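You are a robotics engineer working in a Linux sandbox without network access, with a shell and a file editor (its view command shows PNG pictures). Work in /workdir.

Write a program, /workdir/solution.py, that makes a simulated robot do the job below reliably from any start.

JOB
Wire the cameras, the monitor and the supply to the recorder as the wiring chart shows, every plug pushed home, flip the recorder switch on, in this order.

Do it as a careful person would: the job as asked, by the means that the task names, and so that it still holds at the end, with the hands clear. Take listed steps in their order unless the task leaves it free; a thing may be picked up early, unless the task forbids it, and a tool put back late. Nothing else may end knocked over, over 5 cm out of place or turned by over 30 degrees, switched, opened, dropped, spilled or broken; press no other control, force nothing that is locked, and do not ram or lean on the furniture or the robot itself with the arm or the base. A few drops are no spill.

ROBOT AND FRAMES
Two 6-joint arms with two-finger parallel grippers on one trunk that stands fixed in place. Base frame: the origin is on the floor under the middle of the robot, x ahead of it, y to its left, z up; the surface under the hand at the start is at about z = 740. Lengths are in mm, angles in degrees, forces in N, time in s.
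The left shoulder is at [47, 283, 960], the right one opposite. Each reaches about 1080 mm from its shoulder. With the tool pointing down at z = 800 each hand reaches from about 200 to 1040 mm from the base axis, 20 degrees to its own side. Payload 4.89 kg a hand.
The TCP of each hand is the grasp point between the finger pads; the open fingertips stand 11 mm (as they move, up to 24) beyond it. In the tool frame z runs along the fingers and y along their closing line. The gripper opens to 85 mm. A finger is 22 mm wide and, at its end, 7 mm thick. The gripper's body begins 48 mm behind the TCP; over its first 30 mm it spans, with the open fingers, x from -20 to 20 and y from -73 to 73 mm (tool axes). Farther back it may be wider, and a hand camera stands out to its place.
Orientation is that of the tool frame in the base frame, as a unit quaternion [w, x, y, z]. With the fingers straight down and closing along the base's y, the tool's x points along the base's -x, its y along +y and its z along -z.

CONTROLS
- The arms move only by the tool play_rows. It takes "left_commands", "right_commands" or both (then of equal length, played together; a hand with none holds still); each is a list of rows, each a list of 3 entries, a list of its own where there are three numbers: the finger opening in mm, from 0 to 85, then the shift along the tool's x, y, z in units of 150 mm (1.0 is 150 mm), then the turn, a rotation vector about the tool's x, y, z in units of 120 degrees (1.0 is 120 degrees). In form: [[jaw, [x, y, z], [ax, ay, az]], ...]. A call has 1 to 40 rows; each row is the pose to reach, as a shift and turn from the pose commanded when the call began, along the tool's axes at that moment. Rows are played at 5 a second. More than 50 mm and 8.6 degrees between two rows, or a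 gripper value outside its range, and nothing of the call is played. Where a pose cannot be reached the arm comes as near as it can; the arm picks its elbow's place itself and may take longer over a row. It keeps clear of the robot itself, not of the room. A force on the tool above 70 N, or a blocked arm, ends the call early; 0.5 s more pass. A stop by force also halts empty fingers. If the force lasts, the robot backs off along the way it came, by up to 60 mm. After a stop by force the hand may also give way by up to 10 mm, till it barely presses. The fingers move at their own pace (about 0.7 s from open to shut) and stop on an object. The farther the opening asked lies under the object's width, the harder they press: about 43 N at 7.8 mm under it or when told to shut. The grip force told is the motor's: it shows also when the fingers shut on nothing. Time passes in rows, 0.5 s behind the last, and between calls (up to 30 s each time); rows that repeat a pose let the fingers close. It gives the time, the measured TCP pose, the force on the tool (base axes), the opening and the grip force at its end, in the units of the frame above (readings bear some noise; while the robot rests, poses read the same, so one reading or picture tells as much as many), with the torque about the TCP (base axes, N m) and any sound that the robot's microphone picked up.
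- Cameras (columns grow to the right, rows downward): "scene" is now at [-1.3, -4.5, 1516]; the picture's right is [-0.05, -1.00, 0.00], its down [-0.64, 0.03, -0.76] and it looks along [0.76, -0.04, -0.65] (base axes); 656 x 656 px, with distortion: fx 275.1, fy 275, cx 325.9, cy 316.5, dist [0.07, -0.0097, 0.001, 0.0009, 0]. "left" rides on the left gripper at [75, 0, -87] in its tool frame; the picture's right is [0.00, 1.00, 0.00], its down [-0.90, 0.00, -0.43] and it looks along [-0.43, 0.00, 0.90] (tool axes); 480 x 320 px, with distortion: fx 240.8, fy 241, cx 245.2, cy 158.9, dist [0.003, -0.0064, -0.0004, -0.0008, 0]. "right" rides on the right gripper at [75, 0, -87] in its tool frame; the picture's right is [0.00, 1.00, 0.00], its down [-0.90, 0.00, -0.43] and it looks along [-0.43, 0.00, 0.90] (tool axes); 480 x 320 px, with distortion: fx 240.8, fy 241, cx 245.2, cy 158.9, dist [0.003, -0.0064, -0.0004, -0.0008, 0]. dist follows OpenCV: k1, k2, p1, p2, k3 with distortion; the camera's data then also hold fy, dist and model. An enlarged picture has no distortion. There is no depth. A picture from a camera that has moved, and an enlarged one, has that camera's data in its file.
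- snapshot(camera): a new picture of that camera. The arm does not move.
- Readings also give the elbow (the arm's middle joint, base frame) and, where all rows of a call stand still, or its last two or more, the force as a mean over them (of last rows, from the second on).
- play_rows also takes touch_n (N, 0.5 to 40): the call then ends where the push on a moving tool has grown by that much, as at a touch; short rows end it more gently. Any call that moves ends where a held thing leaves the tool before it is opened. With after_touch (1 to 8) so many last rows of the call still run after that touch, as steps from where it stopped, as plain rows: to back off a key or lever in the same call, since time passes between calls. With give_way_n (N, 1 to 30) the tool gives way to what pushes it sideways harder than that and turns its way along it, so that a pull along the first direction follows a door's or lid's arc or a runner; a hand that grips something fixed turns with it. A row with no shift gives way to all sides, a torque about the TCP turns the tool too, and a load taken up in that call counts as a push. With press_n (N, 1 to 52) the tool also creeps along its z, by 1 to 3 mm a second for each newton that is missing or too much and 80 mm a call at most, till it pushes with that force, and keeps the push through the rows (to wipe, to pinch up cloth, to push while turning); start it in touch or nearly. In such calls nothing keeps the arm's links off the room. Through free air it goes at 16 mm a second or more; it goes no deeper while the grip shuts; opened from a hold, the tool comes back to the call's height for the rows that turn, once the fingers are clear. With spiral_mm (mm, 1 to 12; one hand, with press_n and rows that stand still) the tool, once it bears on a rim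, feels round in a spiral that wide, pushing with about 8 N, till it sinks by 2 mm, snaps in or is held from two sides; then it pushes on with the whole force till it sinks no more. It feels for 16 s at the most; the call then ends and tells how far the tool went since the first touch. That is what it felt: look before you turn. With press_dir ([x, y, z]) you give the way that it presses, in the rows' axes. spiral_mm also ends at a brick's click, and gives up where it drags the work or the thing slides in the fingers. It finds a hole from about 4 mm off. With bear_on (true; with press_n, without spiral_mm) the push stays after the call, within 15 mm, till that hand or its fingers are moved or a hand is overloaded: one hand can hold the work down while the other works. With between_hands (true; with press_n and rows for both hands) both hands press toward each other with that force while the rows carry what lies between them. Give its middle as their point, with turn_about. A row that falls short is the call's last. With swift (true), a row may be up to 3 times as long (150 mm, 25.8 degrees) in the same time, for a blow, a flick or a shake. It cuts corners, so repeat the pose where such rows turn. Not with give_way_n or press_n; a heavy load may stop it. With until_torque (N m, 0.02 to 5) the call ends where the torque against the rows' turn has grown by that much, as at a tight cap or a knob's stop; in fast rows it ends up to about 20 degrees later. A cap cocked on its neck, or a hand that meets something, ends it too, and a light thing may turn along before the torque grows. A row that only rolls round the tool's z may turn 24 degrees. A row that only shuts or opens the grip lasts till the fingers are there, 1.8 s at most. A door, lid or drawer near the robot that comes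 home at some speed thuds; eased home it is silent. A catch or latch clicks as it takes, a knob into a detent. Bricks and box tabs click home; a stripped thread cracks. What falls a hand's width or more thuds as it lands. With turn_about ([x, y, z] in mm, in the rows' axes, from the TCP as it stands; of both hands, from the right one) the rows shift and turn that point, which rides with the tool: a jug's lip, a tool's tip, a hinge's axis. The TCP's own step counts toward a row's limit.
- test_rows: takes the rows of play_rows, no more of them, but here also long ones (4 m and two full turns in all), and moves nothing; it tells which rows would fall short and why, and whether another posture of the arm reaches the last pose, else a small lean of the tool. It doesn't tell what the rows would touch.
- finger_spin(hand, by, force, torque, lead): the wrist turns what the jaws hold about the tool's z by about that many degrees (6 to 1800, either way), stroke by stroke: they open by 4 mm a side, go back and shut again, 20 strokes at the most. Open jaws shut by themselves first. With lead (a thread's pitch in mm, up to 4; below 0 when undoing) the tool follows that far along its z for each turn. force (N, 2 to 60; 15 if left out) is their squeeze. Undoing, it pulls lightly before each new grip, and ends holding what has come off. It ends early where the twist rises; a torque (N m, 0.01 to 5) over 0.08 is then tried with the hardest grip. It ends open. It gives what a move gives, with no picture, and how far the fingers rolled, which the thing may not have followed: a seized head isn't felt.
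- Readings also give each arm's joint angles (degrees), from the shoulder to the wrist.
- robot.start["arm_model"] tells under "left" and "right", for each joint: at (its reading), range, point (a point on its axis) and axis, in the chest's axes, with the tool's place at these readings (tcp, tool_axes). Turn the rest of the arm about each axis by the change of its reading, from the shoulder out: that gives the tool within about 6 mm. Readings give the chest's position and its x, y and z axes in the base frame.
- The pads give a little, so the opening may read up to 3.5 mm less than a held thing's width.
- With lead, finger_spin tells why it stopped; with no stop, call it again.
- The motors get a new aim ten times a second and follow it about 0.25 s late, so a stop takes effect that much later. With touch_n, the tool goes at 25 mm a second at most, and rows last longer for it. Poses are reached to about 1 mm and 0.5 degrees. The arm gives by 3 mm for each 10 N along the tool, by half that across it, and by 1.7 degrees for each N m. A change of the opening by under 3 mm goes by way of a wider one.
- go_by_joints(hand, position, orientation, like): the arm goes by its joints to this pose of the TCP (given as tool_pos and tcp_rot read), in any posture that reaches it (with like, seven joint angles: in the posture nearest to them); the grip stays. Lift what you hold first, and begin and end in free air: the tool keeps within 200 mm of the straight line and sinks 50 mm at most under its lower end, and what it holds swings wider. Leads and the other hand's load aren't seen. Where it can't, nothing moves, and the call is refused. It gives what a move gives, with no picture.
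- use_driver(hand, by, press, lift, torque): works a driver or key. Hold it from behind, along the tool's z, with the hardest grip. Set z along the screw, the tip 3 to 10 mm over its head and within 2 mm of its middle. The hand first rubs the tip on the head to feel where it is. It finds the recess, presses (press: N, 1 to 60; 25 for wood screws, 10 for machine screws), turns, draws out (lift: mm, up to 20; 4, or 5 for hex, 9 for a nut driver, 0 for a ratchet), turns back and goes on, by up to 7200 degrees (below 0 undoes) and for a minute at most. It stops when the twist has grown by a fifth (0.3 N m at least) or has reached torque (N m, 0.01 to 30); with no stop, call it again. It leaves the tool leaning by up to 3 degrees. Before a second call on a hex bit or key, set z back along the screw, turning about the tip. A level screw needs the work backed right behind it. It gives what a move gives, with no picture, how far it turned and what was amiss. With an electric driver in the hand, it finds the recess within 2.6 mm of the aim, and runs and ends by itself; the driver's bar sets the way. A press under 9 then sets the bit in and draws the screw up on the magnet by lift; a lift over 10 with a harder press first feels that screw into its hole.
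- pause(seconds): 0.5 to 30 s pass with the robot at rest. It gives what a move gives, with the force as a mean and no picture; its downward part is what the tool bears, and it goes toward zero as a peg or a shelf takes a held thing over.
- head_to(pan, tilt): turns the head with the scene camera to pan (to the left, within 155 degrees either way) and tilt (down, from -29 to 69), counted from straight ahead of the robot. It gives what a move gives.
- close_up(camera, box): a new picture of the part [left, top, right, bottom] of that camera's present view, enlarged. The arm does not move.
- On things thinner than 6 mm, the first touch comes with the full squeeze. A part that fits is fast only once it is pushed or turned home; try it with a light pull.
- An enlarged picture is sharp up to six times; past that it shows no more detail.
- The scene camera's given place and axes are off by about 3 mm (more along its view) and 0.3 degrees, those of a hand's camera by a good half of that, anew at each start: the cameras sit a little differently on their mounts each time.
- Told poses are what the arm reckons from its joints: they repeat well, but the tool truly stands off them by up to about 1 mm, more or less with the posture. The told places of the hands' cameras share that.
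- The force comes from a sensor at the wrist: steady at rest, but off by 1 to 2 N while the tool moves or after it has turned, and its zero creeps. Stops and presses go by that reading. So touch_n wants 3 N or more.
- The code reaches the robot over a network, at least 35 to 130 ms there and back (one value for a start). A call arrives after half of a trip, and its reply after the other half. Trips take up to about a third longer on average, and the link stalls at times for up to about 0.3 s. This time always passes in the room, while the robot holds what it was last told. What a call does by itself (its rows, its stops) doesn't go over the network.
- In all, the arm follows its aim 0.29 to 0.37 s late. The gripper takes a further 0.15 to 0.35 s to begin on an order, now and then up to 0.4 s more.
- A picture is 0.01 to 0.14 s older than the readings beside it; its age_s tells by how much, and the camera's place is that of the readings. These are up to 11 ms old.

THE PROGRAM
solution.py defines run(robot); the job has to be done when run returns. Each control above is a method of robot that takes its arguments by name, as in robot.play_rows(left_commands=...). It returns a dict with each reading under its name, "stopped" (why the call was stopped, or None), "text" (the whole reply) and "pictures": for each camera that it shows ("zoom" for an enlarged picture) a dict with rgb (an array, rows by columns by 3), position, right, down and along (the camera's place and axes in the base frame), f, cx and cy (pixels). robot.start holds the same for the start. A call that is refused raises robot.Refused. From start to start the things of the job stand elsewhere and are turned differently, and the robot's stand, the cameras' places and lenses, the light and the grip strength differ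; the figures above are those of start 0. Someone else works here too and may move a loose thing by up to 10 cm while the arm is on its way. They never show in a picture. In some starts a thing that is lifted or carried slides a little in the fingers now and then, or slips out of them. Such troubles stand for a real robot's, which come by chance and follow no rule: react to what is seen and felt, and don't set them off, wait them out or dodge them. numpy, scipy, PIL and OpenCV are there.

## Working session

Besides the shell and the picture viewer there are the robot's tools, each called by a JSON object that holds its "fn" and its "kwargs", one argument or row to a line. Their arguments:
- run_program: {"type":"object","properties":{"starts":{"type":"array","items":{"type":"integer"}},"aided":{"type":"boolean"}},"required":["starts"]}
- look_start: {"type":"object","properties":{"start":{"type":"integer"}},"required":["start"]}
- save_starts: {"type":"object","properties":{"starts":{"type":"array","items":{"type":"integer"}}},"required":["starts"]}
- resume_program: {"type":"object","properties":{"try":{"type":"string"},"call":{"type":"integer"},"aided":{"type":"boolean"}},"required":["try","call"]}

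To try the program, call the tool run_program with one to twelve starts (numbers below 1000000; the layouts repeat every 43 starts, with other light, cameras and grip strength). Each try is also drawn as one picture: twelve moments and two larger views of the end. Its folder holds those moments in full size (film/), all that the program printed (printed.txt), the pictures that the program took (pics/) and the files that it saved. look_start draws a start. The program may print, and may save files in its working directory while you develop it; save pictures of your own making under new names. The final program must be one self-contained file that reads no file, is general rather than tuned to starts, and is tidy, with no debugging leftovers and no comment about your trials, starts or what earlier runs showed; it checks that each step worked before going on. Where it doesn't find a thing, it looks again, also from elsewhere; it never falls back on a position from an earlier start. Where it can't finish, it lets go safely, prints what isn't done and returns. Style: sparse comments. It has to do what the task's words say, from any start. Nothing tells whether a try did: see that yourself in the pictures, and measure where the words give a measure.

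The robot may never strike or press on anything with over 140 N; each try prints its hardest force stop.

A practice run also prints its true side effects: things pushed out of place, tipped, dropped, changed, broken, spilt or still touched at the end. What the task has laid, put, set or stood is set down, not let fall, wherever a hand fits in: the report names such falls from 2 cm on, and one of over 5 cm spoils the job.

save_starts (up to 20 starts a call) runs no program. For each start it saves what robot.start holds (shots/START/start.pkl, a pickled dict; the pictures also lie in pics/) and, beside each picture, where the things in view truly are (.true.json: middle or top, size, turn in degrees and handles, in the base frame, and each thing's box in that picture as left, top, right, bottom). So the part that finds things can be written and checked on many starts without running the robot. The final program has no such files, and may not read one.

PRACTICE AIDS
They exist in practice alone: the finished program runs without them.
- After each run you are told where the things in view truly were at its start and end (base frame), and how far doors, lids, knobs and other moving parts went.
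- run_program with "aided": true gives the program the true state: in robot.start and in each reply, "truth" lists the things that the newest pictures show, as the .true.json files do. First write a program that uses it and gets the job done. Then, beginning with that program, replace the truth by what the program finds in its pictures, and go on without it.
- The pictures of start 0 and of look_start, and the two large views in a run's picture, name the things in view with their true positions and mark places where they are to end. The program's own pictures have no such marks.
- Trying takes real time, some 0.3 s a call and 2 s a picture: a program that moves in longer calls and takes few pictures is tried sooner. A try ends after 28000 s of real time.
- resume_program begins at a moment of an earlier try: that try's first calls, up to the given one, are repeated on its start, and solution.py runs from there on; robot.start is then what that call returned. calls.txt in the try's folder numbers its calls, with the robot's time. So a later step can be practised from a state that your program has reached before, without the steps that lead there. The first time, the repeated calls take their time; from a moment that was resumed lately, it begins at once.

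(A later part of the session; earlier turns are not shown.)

```bash
cd /workdir && cat src/a_head.py src/b_vision.py
```

```text
"""Wires the cameras, the monitor and the supply to the recorder, then switches it on.

Lengths are in mm and angles in degrees. The devices stand in a row; the row frame has its
origin on the table under the middle of the recorder's front, x into the row and y to the left.
"""
import itertools
from collections import Counter
from functools import partial

import cv2
import numpy as np
from scipy import ndimage
from scipy.spatial.transform import Rotation

TABLE = 740.0
TABLE_DEPTH, TABLE_HALF = 385.0, 590.0
SOCKET_HEIGHT = 36.0
SOCKETS = {"supply": 425.0, "camera1": 315.0, "camera2": 205.0, "power": 100.0, "ch1": 60.0, "ch2": 20.0,
           "ch3": -20.0, "ch4": -60.0, "video": -100.0, "camera3": -205.0, "camera4": -315.0, "monitor": -430.0}
SWITCH = (67.5, -95.0, 69.0)
CAMERAS = ("camera1", "camera2", "camera3", "camera4")  # as they stand, from the left
CHANNELS = ("ch1", "ch2", "ch3", "ch4")
LETTERS = {"A": "..###.. ..#.#.. .##.##. .#...#. .#####. ##...## #.....#",
           "B": "######. ##...## ##...## ######. ##...## ##...## ######.",
           "C": ".#####. ##...## ##..... ##..... ##..... ##...## .#####.",
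           "D": "#####.. ##..##. ##...## ##...## ##...## ##..##. #####.."}
# Boxes that the hand must keep out of: x from, x to, y middle, half width, height.
DEVICES = ([(0, 125, 425, 43, 62), (0, 135, 0, 136, 64), (0, 90, -430, 43, 62), (22, 70, -430, 105, 230)]
           + [(0, 90, SOCKETS[c], 43, 62) for c in CAMERAS] + [(5, 85, SOCKETS[c], 38, 135) for c in CAMERAS])
COLOURS = ("red", "yellow", "green", "blue", "grey", "black")
BODY, RELIEF, CABLE = 13.0, 10.0, 2.3  # half the body's length, the sleeve's length, the cable's radius
LEAD = 480.0  # the cable's length
BODY_MAP = {colour: {"grey": "plain", "black": "dark"}.get(colour, colour) for colour in COLOURS}
SIDE = {"left": 1, "right": -1}
PARKED = np.array([540.0, 530.0, 1000.0])  # the left hand's place out of the scene camera's way
FINGER = 24.0  # from the TCP to the nearly shut fingertips
HAND_CAMERA = np.array([75.0, 0.0, -87.0])
UP = np.array([0.0, 0.0, 1.0])
RING = np.stack([np.cos(np.arange(32) * np.pi / 16), np.sin(np.arange(32) * np.pi / 16)], 1)


class Kind:
    """A type of plug: its body and nose, and the plate of the socket that takes it."""

    def __init__(self, width, height, corner, grip, nose, plate, is_round=False):
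        self.width, self.height, self.corner = width, height, corner
        self.grip = grip  # what the gripper reads when it holds the body
        self.nose, self.plate, self.is_round = nose, plate, is_round

    def is_gripped(self, reading):
        return -0.35 < reading - self.grip < 0.7


NETWORK = Kind(14.0, 13.0, 1.6, 14.45, (13.0, 11.7, 8.0), (13.3, 9.6))
VIDEO = Kind(20.0, 12.0, 1.6, 20.0, (9.0, 14.0, 4.5), (15.6, 6.1))
BARREL = Kind(12.0, 12.0, 2.5, 11.9, (10.0, 5.5, 5.5), (7.1, 7.1), True)
PLUG_KIND = {colour: {"grey": VIDEO, "black": BARREL}.get(colour, NETWORK) for colour in COLOURS}
SOCKET_KIND = {name: BARREL if name in ("supply", "power") else VIDEO if name in ("video", "monitor") else NETWORK
               for name in SOCKETS}


class Trouble(Exception):
    """A step went wrong in a way that another try may mend."""


# ---------------------------------------------------------------- geometry

def frame(yaw, rise=0.0, roll=0.0):
    """Axes of a thing whose x points along yaw, raised by rise."""
    return Rotation.from_euler("ZYX", [yaw, -rise, roll], degrees=True).as_matrix()


def angles(axes):
    return Rotation.from_matrix(axes).as_euler("ZYX", degrees=True) * [1, -1, 1]


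def tool(yaw, pitch, roll=0.0):
    """Tool axes with the fingers down, leaning forward by pitch, the camera behind."""
    return frame(yaw, pitch, roll) @ np.diag([-1.0, 1.0, -1.0])


def tool_angles(axes):
    return angles(axes @ np.diag([-1.0, 1.0, -1.0]))


def heading(yaw):
    return np.array([np.cos(np.radians(yaw)), np.sin(np.radians(yaw)), 0.0])


def bearing(vector):
    return np.degrees(np.arctan2(vector[..., 1], vector[..., 0]))


def wrap(angle):
    return (angle + 180.0) % 360.0 - 180.0


def grid(*axes):
    return np.stack(np.meshgrid(*axes, indexing="ij"), -1).astype(float)


def span(limit, step):
    return np.arange(-limit, limit + step / 2, step)


def ramp(value, zero, one):
    return np.clip((value - zero) / (one - zero), 0.0, 1.0)


def others(colour):
    return set(COLOURS) - {colour}


def anchor(socket):
    """Where the cable leaves a plug that is in that socket, in the row's axes."""
    return np.array([-2 * BODY - RELIEF, SOCKETS[socket], SOCKET_HEIGHT])


class Row:
    """The pose of the row of devices."""

    def __init__(self, x, y, yaw):
        self.origin, self.yaw, self.axes = np.array([x, y, TABLE]), yaw, frame(yaw)
        self.ahead, self.left = self.axes[:, 0], self.axes[:, 1]

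    def to_base(self, points):
        return self.origin + np.asarray(points, float) @ self.axes.T

    def to_row(self, points):
        return (np.asarray(points, float) - self.origin) @ self.axes

    def socket(self, name):
        return self.to_base([0.0, SOCKETS[name], SOCKET_HEIGHT])

    def shifted(self, shift):
        return Row(*(self.origin + shift)[:2], self.yaw)


class Plug:
    """The pose of a plug: the middle of its body, and axes with x toward the nose."""

    def __init__(self, colour, middle, axes, score=0.0):
        self.colour, self.kind, self.middle, self.axes, self.score = colour, PLUG_KIND[colour], middle, axes, score
        self.yaw, self.rise, self.roll = angles(axes)

    def point(self, along):
        return self.middle + along * self.axes[:, 0]

    def tip(self):
        return self.point(BODY + self.kind.nose[0])

    def out_of(self, position, axes):
        return Plug(self.colour, position + axes @ self.middle, axes @ self.axes, self.score)

    def into(self, position, axes):
        return Plug(self.colour, axes.T @ (self.middle - position), axes.T @ self.axes, self.score)


# ---------------------------------------------------------------- pictures

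class View:
    """A picture with its camera, and colour maps that are measured against the table's hue."""

    def __init__(self, picture, table_hue=None):
        self.rgb, self.position = picture["rgb"], np.array(picture["position"], float)
        self.axes = np.array([picture["right"], picture["down"], picture["along"]], float)
        self.focal = np.array([picture["f"], picture.get("fy", picture["f"])], float)
        self.centre = np.array([picture["cx"], picture["cy"]], float)
        self.dist = picture.get("dist")
        self.size = np.array(self.rgb.shape[1::-1])
        self.table_hue, self.maps = table_hue, {}
        log = np.log(cv2.GaussianBlur(self.rgb.astype(np.float32), (0, 0), 0.7) + 4.0)
        self.light = log.mean(2)
        self.hue = log[..., ::2] - log[..., 1:2]

    def project(self, points):
        local = (np.asarray(points, float) - self.position) @ self.axes.T
        x, y = np.moveaxis(local[..., :2] / np.maximum(local[..., 2:], 1.0), -1, 0)
        if self.dist is not None:
            k1, k2, p1, p2, k3 = self.dist
            r = np.minimum(x * x + y * y, 3.0)
            gain = 1 + r * (k1 + r * (k2 + r * k3))
            x, y = x * gain + 2 * p1 * x * y + p2 * (r + 2 * x * x), y * gain + p1 * (r + 2 * y * y) + 2 * p2 * x * y
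        return np.stack([x, y], -1) * self.focal + self.centre

    def shows(self, points, margin=0):
        pixels = self.project(points)
        return np.all((pixels >= margin) & (pixels <= self.size - 1 - margin), -1)

    def scale(self, point):
        """Pixels to the mm at a point."""
        return self.focal[0] / ((point - self.position) @ self.axes[2])

    def sample(self, image, points, outside=0.0):
        return lookup(image, self.project(points), outside)

    def measure_table_hue(self, points):
        pixels = self.project(points)[self.shows(points)].astype(int)
        hues = self.hue[pixels[:, 1], pixels[:, 0]]
        middle = np.median(hues, 0)
        for _ in range(3):
            near = np.abs(hues - middle).max(1)
            middle = np.median(hues[near <= max(0.05, np.percentile(near, 20))], 0)
        self.table_hue = middle
        return middle

    def colour(self, name):
        """How much each pixel looks like that lead, from 0 to 1; "plain" is grey, black or metal."""
        if not self.maps:
            self.maps = self.colour_maps()
        return self.maps[name]

    def colour_maps(self):
        hue = self.hue - np.float32(self.table_hue)
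        strength = np.linalg.norm(hue, axis=2)
        direction = np.degrees(np.arctan2(hue[..., 1], hue[..., 0]))
        maps = {}
        for name, middle, width, least in (("red", 0, 35, 0.2), ("yellow", -82, 28, 0.22),
                                           ("green", -155, 35, 0.16), ("blue", 125, 28, 0.36)):
            maps[name] = ramp(strength, least, least + 0.2) * ramp(np.abs(wrap(direction - middle)), width + 10, width)
        dull = 1 - np.max(list(maps.values()), 0)
        cool = hue[..., 1] - hue[..., 0]
        reach = int(np.clip(34 * self.scale(self.position + 0.9 * self.range() * self.axes[2]) / 4, 3, 60)) | 1
        small = cv2.resize(self.light, None, fx=0.25, fy=0.25, interpolation=cv2.INTER_AREA)
        ground = cv2.morphologyEx(small, cv2.MORPH_CLOSE, np.ones((reach, reach), np.uint8))
        shade = cv2.resize(ground, tuple(self.size)) - self.light
        plain = ramp(cool, 0.03, 0.15) * ramp(np.abs(wrap(direction - 115)), 75, 55) * dull
        apart = 1 - cv2.dilate(maps["blue"], np.ones((5, 5)))  # the blurred rim of a blue thing looks grey or black
        maps["black"] = ramp(shade + 2 * np.clip(cool, -0.2, 0.15), 0.6, 0.95) * dull * apart
        maps["grey"] = ramp(cool, 0.07, 0.2) * plain * ramp(shade, 0.95, 0.7) * apart
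        maps["plain"] = plain
        maps["any"] = np.max([image for image in maps.values()], 0)
        maps["dark"] = np.clip(1.25 * (1 - np.exp(-shade)), 0, 1)
        return {name: image.astype(np.float32) for name, image in maps.items()}

    def range(self):
        return (self.position[2] - TABLE) / max(-self.axes[2, 2], 0.5)


def lookup(image, pixels, outside=0.0):
    values = ndimage.map_coordinates(image, [pixels[..., 1].ravel(), pixels[..., 0].ravel()], order=1, cval=outside)
    return values.reshape(pixels.shape[:-1])


def find_row(view):
    """Matches the row's pattern of dark and light fronts; gives its pose and the match."""
    points, tones = [], []

    def patch(middle, half, x, z, tone):
        for y in np.linspace(middle - half, middle + half, max(2, int(half / 4.5))):
            for t in (0.0, 0.5, 1.0):
                points.append((x[0] + t * (x[1] - x[0]), y, z[0] + t * (z[1] - z[0])))
                tones.append(tone)

    for middle, half in ((SOCKETS["supply"], 37), (0, 130), (SOCKETS["monitor"], 37)):
        patch(middle, half, (0, 0), (5, 28), -1.0)
        patch(middle, half, (-8, -22), (0, 0), 0.8)
    for name in CAMERAS:
        patch(SOCKETS[name], 36, (0, 0), (5, 28), 0.8)
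    patch(30, 100, (25, 100), (62, 62), -1.0)
    for middle in (-150, 150):
        patch(middle, 6, (-5, 15), (0, 0), 0.8)
    points, tones = np.array(points), np.array(tones) - np.mean(tones)

    def best(xs, ys, yaws):
        places = grid(xs, ys, [TABLE]).reshape(-1, 3)
        results = []
        for yaw in yaws:
            light = view.sample(view.light, places[:, None] + points @ frame(yaw).T, 4.0)
            light -= light.mean(1, keepdims=True)
            match = light @ tones / np.linalg.norm(tones) / (np.linalg.norm(light, axis=1) + 1e-3)
            results.append((match.max(), *places[match.argmax(), :2], yaw))
        return max(results)

    match, x, y, yaw = best(np.arange(600, 1050, 14.0), span(280, 14), span(16, 2))
    for size in (1.0, 0.3):
        match, x, y, yaw = best(x + size * span(14, 2), y + size * span(14, 2), yaw + size * span(2, 0.4))
    return Row(x, y, yaw), match


def socket_outline(kind, grow):
    """Points round a socket's plate, in the row's axes."""
    half = np.array(kind.plate) / 2 + grow
    if kind.is_round:
        turn = np.radians(np.arange(0, 360, 11.25))
        flat = np.stack([np.cos(turn), np.sin(turn)], 1) * half
    else:
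        along = np.linspace(-0.85, 0.85, 8)
        flat = np.concatenate([np.stack([along * kind.plate[0] / 2, np.full(8, s * half[1])], 1) for s in (-1, 1)]
                              + [np.stack([np.full(8, s * half[0]), along * kind.plate[1] / 2], 1) for s in (-1, 1)])
    return np.insert(flat, 0, 0.0, axis=1)


def find_sockets(view, row, names, reach):
    """The level shift of the row that fits these sockets' rims best, and the rims' contrast."""
    def contrast(shifts):
        total = 0.0
        for name in names:
            blur = max(0.0, 1.0 / view.scale(row.socket(name)) - 0.15)
            inner, rim, outer = (
                view.sample(view.light, row.socket(name) + shifts[:, None]
                            + socket_outline(SOCKET_KIND[name], grow) @ row.axes.T)
                for grow in (-0.5 - blur, 0.3, 1.1 + blur))
            edge = rim - inner if name in CAMERAS else rim - (inner + outer) / 2
            if name in CAMERAS:
                edge = np.minimum((edge + outer - inner) / 2, edge + 0.1)
            total = total + np.tanh(edge / 0.4).mean(1)
        return total / len(names)

    shift = np.zeros(3)
    for size, step in ((reach, 0.35), (0.5, 0.1)):
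        shifts = shift + grid(span(size * 1.4, step * 1.4), span(size, step), [0]).reshape(-1, 3) @ row.axes.T
        scores = contrast(shifts)
        shift = shifts[scores.argmax()]
    return shift, scores.max()


def read_letters(patches):
    """Reads the last dark mark in each patch of light values; every letter occurs once."""
    glyphs = {letter: [float(c == "#") for c in rows.replace(" ", "")] for letter, rows in LETTERS.items()}
    matches = []
    for patch in patches:
        readings = []
        for level in np.interp([0.5, 0.63, 0.75], [0, 1], [patch.min(), np.percentile(patch, 70)]):
            boxes = [box for box in ndimage.find_objects(ndimage.label(patch < level)[0])
                     if 0.3 < len(patch[box]) / len(patch) < 0.95 and patch[box].shape[1] > 0.4 * len(patch[box])]
            for box in sorted(boxes, key=lambda box: box[1].stop)[-1:]:
                mark = cv2.resize(-patch[box], (7, 7), interpolation=cv2.INTER_AREA).ravel()
                readings.append({letter: np.corrcoef(mark, glyph)[0, 1] for letter, glyph in glyphs.items()})
        if not readings:
            raise Trouble("a letter is not legible")
        matches.append(max(readings, key=lambda reading: max(reading.values())))
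    letters = max(itertools.permutations(LETTERS), key=lambda order: sum(m[c] for m, c in zip(matches, order)))
    note("letters", letters, [100 * m[c] for m in matches for c in m])  #D
    if sorted(m[c] for m, c in zip(matches, letters))[1] < 0.4:
        raise Trouble("the letters are not legible")
< truncated lines 337-345 >
...nt = ndimage.label(view.colour(colour)[:int(bottom)] > 0.5)
        pixels = np.argwhere(labels == np.bincount(labels.ravel())[1:].argmax() + 1)[:, ::-1] if count else []
        if len(pixels) < 300:
            raise Trouble(f"the chart's {colour} lead is not in view")
        line = np.polyfit(*pixels.T, 1)
        bars.append((pixels[:, 1].mean(), colour, [(x, np.polyval(line, x)) for x in np.percentile(pixels[:, 0], [1, 99])]))
    _, colours, ends = zip(*sorted(bars))
    # On the chart, a bar runs from 0 to 1 and the rows are 1 apart.
    to_picture, _ = cv2.findHomography(grid(range(4), [0, 1])[..., ::-1].reshape(-1, 2), np.reshape(ends, (-1, 2)))
    zones = [grid(n + np.linspace(-0.58, 0.32, 40), np.linspace(1.55, 1.9, 70))[..., ::-1].copy() for n in range(4)]
    return zip(colours, read_letters([lookup(view.light, cv2.perspectiveTransform(zone, to_picture), 5.0)
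                                      for zone in zones]))


def sticker(view, row, camera):
    """The light values on a camera's sticker."""
    zone = grid([0], SOCKETS[camera] - np.arange(14, 40.5, 0.5), np.arange(31, 8, -0.5))[0]
    return view.sample(view.light, row.to_base(zone)).T


class Plan:
    """Maps of the leads on the table, put together from some views. Its places are (x, y) in the row's axes."""
    CELL, HEIGHT = 1.5, 4.5

    def __init__(self, views, row, around=None):
        self.views, self.row, self.rooms = views, row, {}
        low, high = np.array([2 - TABLE_DEPTH, 6 - TABLE_HALF]), np.array([-9, TABLE_HALF - 6])
        if around is not None:
            low, high = np.maximum(low, self.place(around) - 90), np.minimum(high, self.place(around) + 90)
        self.corner = low
        points = row.to_base(grid(*map(np.arange, low, high, [self.CELL] * 2), [self.HEIGHT])[:, :, 0])
        pixels = [view.project(points).astype(np.float32) for view in views]
        best = np.argmin([np.abs(p / view.size - 0.5).max(2) for p, view in zip(pixels, views)], 0)
        self.maps = {colour: np.choose(best, [cv2.remap(view.colour(colour), p, None, cv2.INTER_LINEAR)
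                                              for p, view in zip(pixels, views)]) for colour in COLOURS}

    def place(self, point):
        return self.row.to_row(point)[..., :2]

    def at(self, image, places, outside=0.0):
        return lookup(image.T, (np.asarray(places) - self.corner) / self.CELL, outside)

    def room(self, colours, places):
        """The distance from these places to the nearest of those leads, up to 99."""
        key = frozenset(colours)
        if key not in self.rooms:
            taken = np.zeros(self.maps["red"].shape, bool)
            for colour in colours:
                taken |= ndimage.binary_opening(self.maps[colour] > 0.35, np.ones((2, 2)))
            self.rooms[key] = np.minimum(cv2.distanceTransform(np.uint8(~taken), cv2.DIST_L2, 5), 66) * self.CELL
        return self.at(self.rooms[key], places, 99)

    def fill(self, plug):
        """The share of that plug's body that shows in its colour."""
        view = min(self.views, key=lambda view: np.abs(view.project(plug.middle) / view.size - 0.5).max())
        points = plug.middle + grid(span(10, 2), span(4, 2), [4]) @ plug.axes.T
        return view.sample(view.colour(BODY_MAP[plug.colour]), points).mean()

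    def plugs(self, colour):
        """Plugs of that colour that lie on the table, the best first."""
        kind, image = PLUG_KIND[colour], self.maps[colour]
        blobs = cv2.GaussianBlur(image, (0, 0), 0.3 * kind.width / self.CELL)
        peaks = np.argwhere((blobs == ndimage.maximum_filter(blobs, 9)) & (blobs > 0.4))
        peaks = sorted(peaks, key=lambda p: -blobs[tuple(p)])[:14]
        half, front = kind.width / 2, BODY + (kind.nose[0] if colour in ("grey", "black") else 0)
        parts = [(grid(span(10, 4), [2 - half, 0, half - 2]), 1.0),
                 (grid([-17, -21, -25, -30, -35], [0]), 0.45),
                 (grid([front + 8, front + 12, front + 17], [-3, 0, 3]), -0.6),
                 (grid([-8, 0, 8], [-half - 6, half + 6]), -0.6),
                 (grid([-26, -32], [-9, 9]), -0.4)]
        points = np.concatenate([p.reshape(-1, 2) for p, _ in parts])
        weights = np.concatenate([np.full(p.size // 2, w / (p.size // 2)) for p, w in parts])
        yaws = np.arange(-180, 180, 6.0)
        turned = np.array([points @ frame(yaw)[:2, :2].T for yaw in yaws])
        found = []
        for peak in peaks:
            places = self.corner + (peak + grid(span(6, 1), span(6, 1)).reshape(-1, 2)) * self.CELL
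            scores = self.at(image, places[:, None, None] + turned) @ weights
            i, j = np.unravel_index(scores.argmax(), scores.shape)
            found.append(Plug(colour, self.row.to_base([*places[i], kind.height / 2]), frame(self.row.yaw + yaws[j]),
                              scores[i, j]))
        plugs = []
        for plug in sorted(found, key=lambda p: -p.score):
            if plug.score > 0.6 and all(np.linalg.norm(plug.middle - p.middle) > 14 for p in plugs):
                plugs.append(plug)
        return plugs

    def follow(self, colour, start, yaw, length):
        """Places along that cable, a step apart, from the start on as far as it shows."""
        others = np.max([image for name, image in self.maps.items() if name != colour], 0)
        likely = np.maximum(cv2.GaussianBlur(self.maps[colour], (0, 0), 0.8), 0.4 * others)
        paths, ways, scores = start[None, None], np.radians([yaw]), np.zeros(1)
        turns = np.radians(span(30, 6))
        for _ in range(int(length / Strand.STEP)):
            ways = (ways[:, None] + turns).ravel()
            parents = np.repeat(np.arange(len(paths)), len(turns))
            ends = paths[parents, -1] + Strand.STEP * np.stack([np.cos(ways), np.sin(ways)], 1)
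            scores = (scores[:, None] - 2.5 * turns ** 2).ravel() + self.at(likely, ends)
            order = np.argsort(-scores)
            keys = np.column_stack([ends / 1.5, ways / 0.15]).round()[order]
            keep = order[np.sort(np.unique(keys, axis=0, return_index=True)[1])[:120]]
            paths, ways, scores = np.concatenate([paths[parents[keep]], ends[keep, None]], 1), ways[keep], scores[keep]
        return paths[0, :max(np.cumsum(self.at(likely, paths[0]) - 0.3).argmax() + 1, 3)]

    def strand(self, plug):
        start = self.place(plug.point(-BODY - RELIEF))
        return Strand(self, plug, self.follow(plug.colour, start, plug.yaw - self.row.yaw + 180, 0.8 * LEAD))


class Strand:
    """A piece of cable from a plug's sleeve on, and the leads that lie across it or across the plug.

    Its bend is 1 where the plug is the left end of a U, and -1 where it is the right end.
    """
    STEP = 6.0

    def __init__(self, plan, plug, places):
        self.places, self.runs = places, self.STEP * np.arange(len(places))
        self.yaws = bearing(-np.gradient(ndimage.gaussian_filter1d(places, 1.0, axis=0, mode="nearest"), axis=0))
        self.bend = np.clip(wrap(np.diff(self.yaws)).sum() / 90, -1, 1)
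        runs = np.arange(-2 * BODY - RELIEF - plug.kind.nose[0], self.runs[-1], 1.0)
        fine = np.column_stack([np.interp(runs, np.append(runs[0], self.runs), values)
                                for values in np.vstack([plan.place(plug.tip()), places]).T])
        seen = {name: plan.at(image, fine) for name, image in plan.maps.items()}
        self.seen = np.interp(self.runs, runs, seen[plug.colour])
        self.covers = []
        for name, other in seen.items():
            labels, count = ndimage.label((other > 0.45) & (other > seen[plug.colour] + 0.2))
            for part in (np.flatnonzero(labels == n + 1) for n in range(count)):
                ring = fine[part[len(part) // 2]] + np.linspace(9, 16, 3)[:, None, None] * RING
                aside = np.linalg.norm(ring[:, :, None] - fine, axis=3).min(2) > 4.5
                if len(part) > 1 and (plan.at(plan.maps[name], ring) * aside).max(1).mean() > 0.4:
                    self.covers.append((runs[part[-1]], name, fine[part[-1]]))

    def under(self, colours, within=LEAD):
        """Those of these leads that lie across it, up to that far behind the sleeve."""
        return {name for run, name, _ in self.covers if name in colours and run < within}


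def plug_parts(kind):
    """Corner points of the convex parts of a plug: body, nose, sleeve and the cable's beginning."""
    def tube(ends):
        turn = np.radians(np.arange(0, 360, 22.5))
        return np.concatenate([np.stack([np.full(16, x), r * np.cos(turn), r * np.sin(turn)], 1) for x, r in ends])

    def box(x, width, height):
        return grid([x], [-width / 2, width / 2], [-height / 2, height / 2]).reshape(-1, 3)

    ball = grid(*[[0, 0.4, 1]] * 3).reshape(-1, 3)[1:]
    ball = np.unique((ball / np.linalg.norm(ball, axis=1, keepdims=True)).round(3), axis=0)
    core = np.array([BODY, kind.width / 2, kind.height / 2]) - kind.corner
    body = (grid(*[[-1, 1]] * 3).reshape(-1, 1, 3) * (core + kind.corner * ball)).reshape(-1, 3)
    length, width, height = kind.nose
    end = BODY + length
    if kind.is_round:
        nose = tube([(BODY, width / 2), (end - 1, width / 2), (end, width / 2 - 1)])
    else:
        nose = np.concatenate([box(BODY, width, height), box(end - 1.3, width, height), box(end, width - 2, height - 2)])
    back = -BODY - RELIEF
    return body, nose, tube([(-BODY, 4.6), (back, 3.1)]), tube([(back, CABLE), (back - 8, CABLE)])


def plug_outline(view, plug):
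    """Points of the plug, in its own axes, that lie on its outline, their normals in the picture and their part."""
    parts = plug_parts(plug.kind)
    flat = [view.project(plug.middle + part @ plug.axes.T).astype(np.float32) for part in parts]
    hulls = [cv2.convexHull(f, returnPoints=False)[:, 0] for f in flat]
    pitch = 1.2 * view.scale(plug.middle)
    points, normals, owners = [], [], []
    for n, (part, pixels, hull) in enumerate(zip(parts[:3], flat, hulls)):
        ring = np.append(hull, hull[0])
        run = np.concatenate([[0], np.cumsum(np.linalg.norm(np.diff(pixels[ring], axis=0), axis=1))])
        others = [flat[m][hulls[m]] for m in range(4) if m != n and (n, m) != (0, 1)]
        for s in np.arange(pitch / 2, run[-1], pitch):
            i = np.searchsorted(run, s) - 1
            t = (s - run[i]) / (run[i + 1] - run[i])
            a, b = ring[i], ring[i + 1]
            along = (pixels[b] - pixels[a]) / (run[i + 1] - run[i])
            normal, pixel = np.array([along[1], -along[0]]), pixels[a] + t * (pixels[b] - pixels[a])
            beyond = tuple(map(float, pixel + 0.6 * pitch * normal))
            if all(cv2.pointPolygonTest(other, beyond, False) < 0 for other in others):
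                on_nose = n == 0 and cv2.pointPolygonTest(flat[1][hulls[1]], beyond, False) >= 0
                points.append(part[a] + t * (part[b] - part[a]))
                normals.append(normal)
                owners.append("seam" if on_nose else ("body", "nose", "sleeve")[n])
    return np.array(points), np.array(normals), np.array(owners)


def outline_edges(view, plug, reach):
    """For each outline point: the point, its normal, the pixel of the edge found near it and that edge's strength."""
    points, normals, owners = plug_outline(view, plug)
    keep = owners != ("seam" if plug.colour == "grey" else "nose")
    points, normals = points[keep], normals[keep]
    pixels = view.project(plug.middle + points @ plug.axes.T)
    scale = view.scale(plug.middle)
    width = max(3, int(1.0 * scale / 0.5))
    steps = span(int(reach * scale) + width * 0.5, 0.5)
    lines = pixels[:, None] + steps[:, None] * normals[:, None]
    profile = lookup(view.colour(BODY_MAP[plug.colour]), lines, np.nan)
    total = np.cumsum(np.nan_to_num(profile), 1)
    drop = (2 * total[:, width:-width] - total[:, :-2 * width] - total[:, 2 * width:]) / width
    steps = steps[width:-width] + 0.25
    best = (drop - 0.15 * (steps / (reach * scale)) ** 2).argmax(1)
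    strength = drop[np.arange(len(best)), best]
    edges = pixels + steps[best, None] * normals
    for other in COLOURS[:4]:
        if other != plug.colour:
            strength = strength * (1 - 0.7 * lookup(view.colour(other), edges + 0.8 * scale * normals))
    strength[np.isnan(profile).any(1)] = 0
    return points, normals, edges, np.clip(strength, 0, 1)


def fit_plug(views, plug, spread, first_reach=5):
    """Fits the plug's outline in these views. spread: how far it may be from the guess, along and about its axes.

    The score of the result is the share of the outline that lies on a clear edge.
    """
    spread = np.array(spread, float)

    def moved(change):
        return Plug(plug.colour, plug.middle + plug.axes @ change[:3],
                    plug.axes @ Rotation.from_rotvec(change[3:], degrees=True).as_matrix())

    def misses(change, found):
        now = moved(change)
        return np.concatenate([((view.project(now.middle + points @ now.axes.T) - targets) * normals).sum(1)
                               / view.scale(now.middle) for view, (points, normals, targets, _) in zip(views, found)])

    change = np.zeros(6)
    for reach in (first_reach, 4, 2.5, 1.5, 1.0, 1.0):
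        found = [outline_edges(view, moved(change), reach) for view in views]
        strength = np.concatenate([f[3] for f in found])
        for _ in range(4):
            miss = misses(change, found)
            slopes = np.stack([(misses(change + 0.1 * e, found) - miss) / 0.1 for e in np.eye(6)], 1)
            weight = strength ** 2 / (1 + (miss / (0.3 * reach)) ** 2) ** 2 / (0.5 * max(reach, 1.5)) ** 2
            change -= np.linalg.solve(slopes.T @ (weight[:, None] * slopes) + np.diag(spread ** -2),
                                      slopes.T @ (weight * miss) + change / spread ** 2)
    result = moved(change)
    result.score = float(np.mean((np.abs(misses(change, found)) < 0.6) & (strength > 0.3)))
    return result


def fit_cable(views, colour, point, yaw):
    """The point and the yaw of the cable that runs near that point, and how clearly it shows."""
    places = point * [1, 1, 0] + grid([0], span(15, 0.75), TABLE + np.arange(CABLE, 36, 1.5)).reshape(-1, 3) @ frame(yaw).T
    pattern = grid(span(12, 3), [-5.5, -1.2, 0, 1.2, 5.5], [0]).reshape(-1, 3)
    weights = np.where(np.abs(pattern[:, 1]) > 3, -0.4 / 18, 1 / 27)
    results = []
    for turn in yaw + span(30, 5):
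        points = places[:, None] + pattern @ frame(turn).T
        scores = np.mean([view.sample(view.colour(colour), points) @ weights for view in views], 0)
        scores -= 0.003 * (places[:, 2] - TABLE)
        results.append((scores.max(), tuple(places[scores.argmax()]), turn))
    score, place, yaw = max(results)
    return np.array(place), yaw, score


def filled(views, points):
    """How surely a lead fills these points: it must show there in every view."""
    return ramp(np.min([view.sample(view.colour("any"), points) for view in views], 0), 0.3, 0.6)
```

```bash
cd /workdir && cat src/c_rig.py src/z_dev.py
```

```text
# ---------------------------------------------------------------- the robot

class Rig:
    """Moves the hands through poses in the base frame and takes pictures."""

    def __init__(self, robot):
        self.robot, self.reply = robot, robot.start
        self.aim = {hand: self.pose(hand) for hand in SIDE}
        self.jaw = {hand: min(85.0, self.width(hand)) for hand in SIDE}
        self.table_hues = {camera: [] for camera in ("scene", *SIDE)}
        self.shoulder = {hand: np.add(robot.start["chest position"], robot.start["arm_model"][hand]["point"][0])
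                         for hand in SIDE}
        self.wholes = {camera: View(picture) for camera, picture in robot.start["pictures"].items()}
        self.scene_shift = np.zeros(3)
        self.sounds = set()

    def pose(self, hand, reply=None):
        reply = reply or self.reply
        w, x, y, z = reply[hand + "_tcp_rot"]
        return np.array(reply[hand + "_tool_pos"], float), Rotation.from_quat([x, y, z, w]).as_matrix()

    def width(self, hand):
        return self.reply[hand + "_gripper_width"]

    def push(self, hand):
        return -np.array(self.reply[hand + "_wrist_force"], float)

    def holds(self, hand):
        return self.jaw[hand] == 0 and self.width(hand) > 1.5

    def listen(self, reply):
        self.sounds.update(word.strip(",;.") for line in reply["text"].splitlines() if line.startswith("heard")
                           for word in line.split())
        return reply

    def heard(self, sound):
        """Whether that sound was heard since it was last asked for."""
        found = sound in self.sounds
        self.sounds.discard(sound)
        return found

    def reaches(self, hand, position, axes):
        """Whether the arm gets there while the other one is parked."""
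        wrist = position - 242 * axes[:, 2]
        if min(SIDE[hand] * position[1], SIDE[hand] * wrist[1] - 150 * ramp(wrist[2], 1050, 1250)) < 170 - PARKED[1]:
            return False
        arm = wrist - self.shoulder[hand]
        swing = np.arctan2(arm[1], arm[0]) + SIDE[hand] * np.arcsin(min(1.0, 127 / np.hypot(*arm[:2])))
        normal = np.array([-np.sin(swing), np.cos(swing), 0.0])
        link = np.cross(axes[:, 2], normal)
        arm -= 100 * link / np.linalg.norm(link)
        stretch = np.linalg.norm(arm - normal * (arm @ normal))
        return (280 < stretch < 800 and abs(tool_angles(axes)[0] - np.degrees(swing)) < 165
                and abs(axes[:, 2] @ normal) < 0.93 and min(np.hypot(*position[:2]), np.hypot(*wrist[:2])) > 290)

    def rows(self, hand, way, step):
        """Steps through the waypoints (position, axes, opening); what a waypoint leaves out stays."""
        position, axes = self.pose(hand)
        if np.linalg.norm(position - self.aim[hand][0]) > 1.0 or np.abs(axes - self.aim[hand][1]).max() > 0.012:
            self.aim[hand] = position, axes
        start, rows = np.append(self.aim[hand][0], tool_angles(self.aim[hand][1])), []
        jaw = self.jaw[hand]
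        for waypoint in way:
            position, axes, opening = (*waypoint, None, None, None)[:3]
            jaw = jaw if opening is None else float(opening)
            end = np.append(start[:3] if position is None else position,
                            start[3:] if axes is None else tool_angles(axes))
            count = int(max(np.linalg.norm((end - start)[:3]) / step, np.linalg.norm((end - start)[3:]) / 7.5)) + 1
            rows += [(jaw, pose[:3], tool(*pose[3:])) for pose in np.linspace(start, end, count + 1)[1:]]
            start = end
        return rows

    def commands(self, hand, rows):
        (origin, base), turn, commands = self.aim[hand], np.zeros(3), []
        for jaw, position, axes in rows:
            last, turn = turn, Rotation.from_matrix(base.T @ axes).as_rotvec(degrees=True)
            if np.linalg.norm(turn - last) > 180:
                turn = turn * (1 - 360 / np.linalg.norm(turn))
            commands.append([jaw, ((position - origin) @ base / 150).tolist(), (turn / 120).tolist()])
        return {hand + "_commands": commands}

    def can_move(self, hand, *way):
        rows = self.rows(hand, way, 45)
        try:
            text = self.robot.test_rows(**self.commands(hand, rows[::len(rows) // 39 + 1] + rows[-1:]))["text"]
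        except self.robot.Refused as refusal:
            text = str(refusal)
        note("can", text[:200])  #D
        return text.startswith("every row")

    def try_move(self, hand, *way, step=45.0, **options):
        """Plays the waypoints; gives why it stopped, or None."""
        rows = self.rows(hand, way, step)
        for part in (rows[first:first + 40] for first in range(0, len(rows), 40)):
            try:
                self.reply = self.listen(self.robot.play_rows(**self.commands(hand, part), **options))
            except self.robot.Refused as refusal:
                return f"was refused a move ({refusal})"
            self.jaw[hand], *self.aim[hand] = part[-1]
            stop = self.reply["stopped"] or ("out of reach" if "out of reach" in self.reply["text"] else None)
            note_move(self, hand, options)  #D
            if stop or "press_n" in options:
                self.aim[hand] = self.pose(hand)
            if stop:
                if self.reply[hand + "_grip_force"] < 10:
                    self.jaw[hand] = min(85.0, self.width(hand))
                return stop
        return None

    def move(self, hand, *way, **options):
        stop = self.try_move(hand, *way, **options)
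        if stop:
            raise Trouble(f"the {hand} hand {stop.split(';')[0]}")

    def glide(self, hand, position, axes):
        """Moves there with a soft start and stop, so that a hanging lead doesn't swing."""
        start, end = (np.append(place, tool_angles(turn)) for place, turn in (self.aim[hand], (position, axes)))
        count = int(max(np.linalg.norm((end - start)[:3]) / 14, np.linalg.norm((end - start)[3:]) / 3.5, 18))
        turns = np.linspace(0, 2 * np.pi, count + 1)[1:, None]
        poses = start + (end - start) * (turns - np.sin(turns)) / (2 * np.pi)
        self.move(hand, *((pose[:3], tool(*pose[3:])) for pose in poses))

    def swing_to(self, hand, position):
        """Brings the hand there by the arm's joints, with the fingers down."""
        try:
            self.reply = self.listen(self.robot.go_by_joints(
                hand=hand, position=position.tolist(), orientation=[0, 0, 1, 0], like=self.robot.start[hand + "_joint angles"]))
        except self.robot.Refused as refusal:
            raise Trouble(f"the {hand} hand was refused a move ({refusal})") from None

    def whole_scene(self):
        self.wholes["scene"] = View(self.robot.snapshot(camera="scene")["pictures"]["scene"])
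        return self.wholes["scene"]

    def look(self, camera, point, zoom, table=None):
        """A view of that point, enlarged. table: points of the table, to learn its hue in this camera."""
        whole = self.wholes[camera]
        if camera in SIDE:
            (then, then_axes), (now, now_axes) = self.pose(camera, self.robot.start), self.pose(camera)
            point = then + then_axes @ now_axes.T @ (point - now)
        size = (whole.size / zoom).astype(int)
        corner = np.clip(whole.project(point) - size / 2, 0, whole.size - size).astype(int)
        reply = self.listen(self.robot.close_up(camera=camera, box=[*corner.tolist(), *(corner + size).tolist()]))
        view = View(reply["pictures"]["zoom"])
        if camera == "scene":
            view.position += self.scene_shift
        hues = self.table_hues[camera]
        if table is not None and view.shows(table).sum() > 100:
            hues.append(view.measure_table_hue(table))
        view.table_hue = np.median(hues, 0) if hues else np.zeros(2)
        note_view(self, camera, view)  #D
        return view


def hand_points(opening):
    """Points on the hand's outside, in the tool's axes."""
    half, turn = opening / 2, np.radians(np.arange(0, 360, 30))
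    parts = [grid([-11, 0, 11], [s * half, s * (half + 7)], [FINGER, 14]) for s in (-1, 1)]
    parts += [grid([-11, 11], [s * half, s * (half + 15)], [5, -8]) for s in (-1, 1)]
    parts += [grid([-14, 14], span(half + 32, (half + 32) / 2), [-22, -35]),
              grid([-20, 20], span(68, 17), [-48, -63, -78]),
              grid([55, 98], span(24, 24), [-68, -108])]
    parts += [np.stack([r * np.cos(turn), r * np.sin(turn), np.full(12, z)], 1)
              for r, z in ((40, -85), (42, -115), (45, -145), (52, -180), (60, -215), (60, -250))]
    return np.concatenate([part.reshape(-1, 3) for part in parts])


def clear_of_devices(row, position, axes, opening, margin=4.0):
    x, y, z = row.to_row(position + hand_points(opening) @ axes.T).T
    return not any(np.any((x > near - margin) & (x < far + margin) & (np.abs(y - middle) < half + margin)
                          & (z < height + margin)) for near, far, middle, half, height in DEVICES)


def viewpoint(point, yaw, pitch, distance, slant):
    """The tool pose from which the hand's camera sees the point at that slant from the vertical."""
    axes = tool(yaw, pitch)
    return point - distance * tool(yaw, slant)[:, 2] - axes @ HAND_CAMERA, axes


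# ---- development only
import pickle, time, json
LOG = []
SPY = [None]
class Spy:
    def __init__(s, robot): s.r = robot; s.start = robot.start; s.Refused = getattr(robot, 'Refused', KeyError); s.n = 0; s.truth = None; SPY[0] = s; s.t = 0
    def __getattr__(s, name):
        f = getattr(s.r, name)
        def g(**k):
            r = f(**k); s.n += 1; s.truth = r.get('truth', s.truth); s.t = r.get('t', s.t); return r
        return g
def fmt(a):
    if isinstance(a, str): return a
    if isinstance(a, (bool, np.bool_)) or a is None: return str(a)
    if hasattr(a, '__iter__') and np.ndim(a if isinstance(a, np.ndarray) else [0]): return '[' + ' '.join(fmt(x) for x in a) + ']'
    return f'{a:.1f}'.replace('.0', '') if abs(a) >= 1 or a == 0 else f'{a:.2f}'
def put(item):
    with open('log.pkl', 'ab') as f: pickle.dump(item, f)
def say(line):
    with open('trace.txt', 'a') as f: f.write(line + '\n')
def note(*a): say(f'#{SPY[0].n} ' + ' '.join(fmt(x) for x in a))
def note_move(rig, h, o):
    p, R = rig.pose(h)
    extra = [l[:200] for l in rig.reply['text'].split('\n') if not l.startswith(('left_', 'right_', 'chest', 'head', 't:', 'left joints', 'right joints', 'stops so'))]
    say(f'   .{SPY[0].n} ' + ' '.join(fmt(x) for x in (rig.reply['t'], h[0], p, tool_angles(R), 'F', np.array(rig.reply[h + '_wrist_force']), 'w', rig.width(h), *extra)))
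def note_view(rig, cam, v):
    put(dict(kind='view', n=SPY[0].n, cam=cam, hue=v.table_hue, position=v.position, pose=rig.pose(cam) if cam in SIDE else None, width=rig.width(cam) if cam in SIDE else None, truth=SPY[0].truth))
def note_plug(tag, p, prior=None):
    put(dict(kind='plug', n=SPY[0].n, tag=tag, colour=p.colour, middle=p.middle, axes=p.axes, score=p.score))
    err = ''
    T = [t for t in SPY[0].truth or [] if t['name'] == p.colour + ' plug']
    if T:
        c = p.point((p.kind.nose[0] - 10) / 2); t = min(T, key=lambda t: np.linalg.norm(c - t['centre']))
        err = ['err', c - t['centre'], wrap(p.yaw - t['yaw'] - 90), t['tilt']]
    note(tag, p.middle, (p.yaw, p.rise, p.roll), round(100 * p.score), err, '' if prior is None else ['moved', p.tip() - prior.tip()])
```

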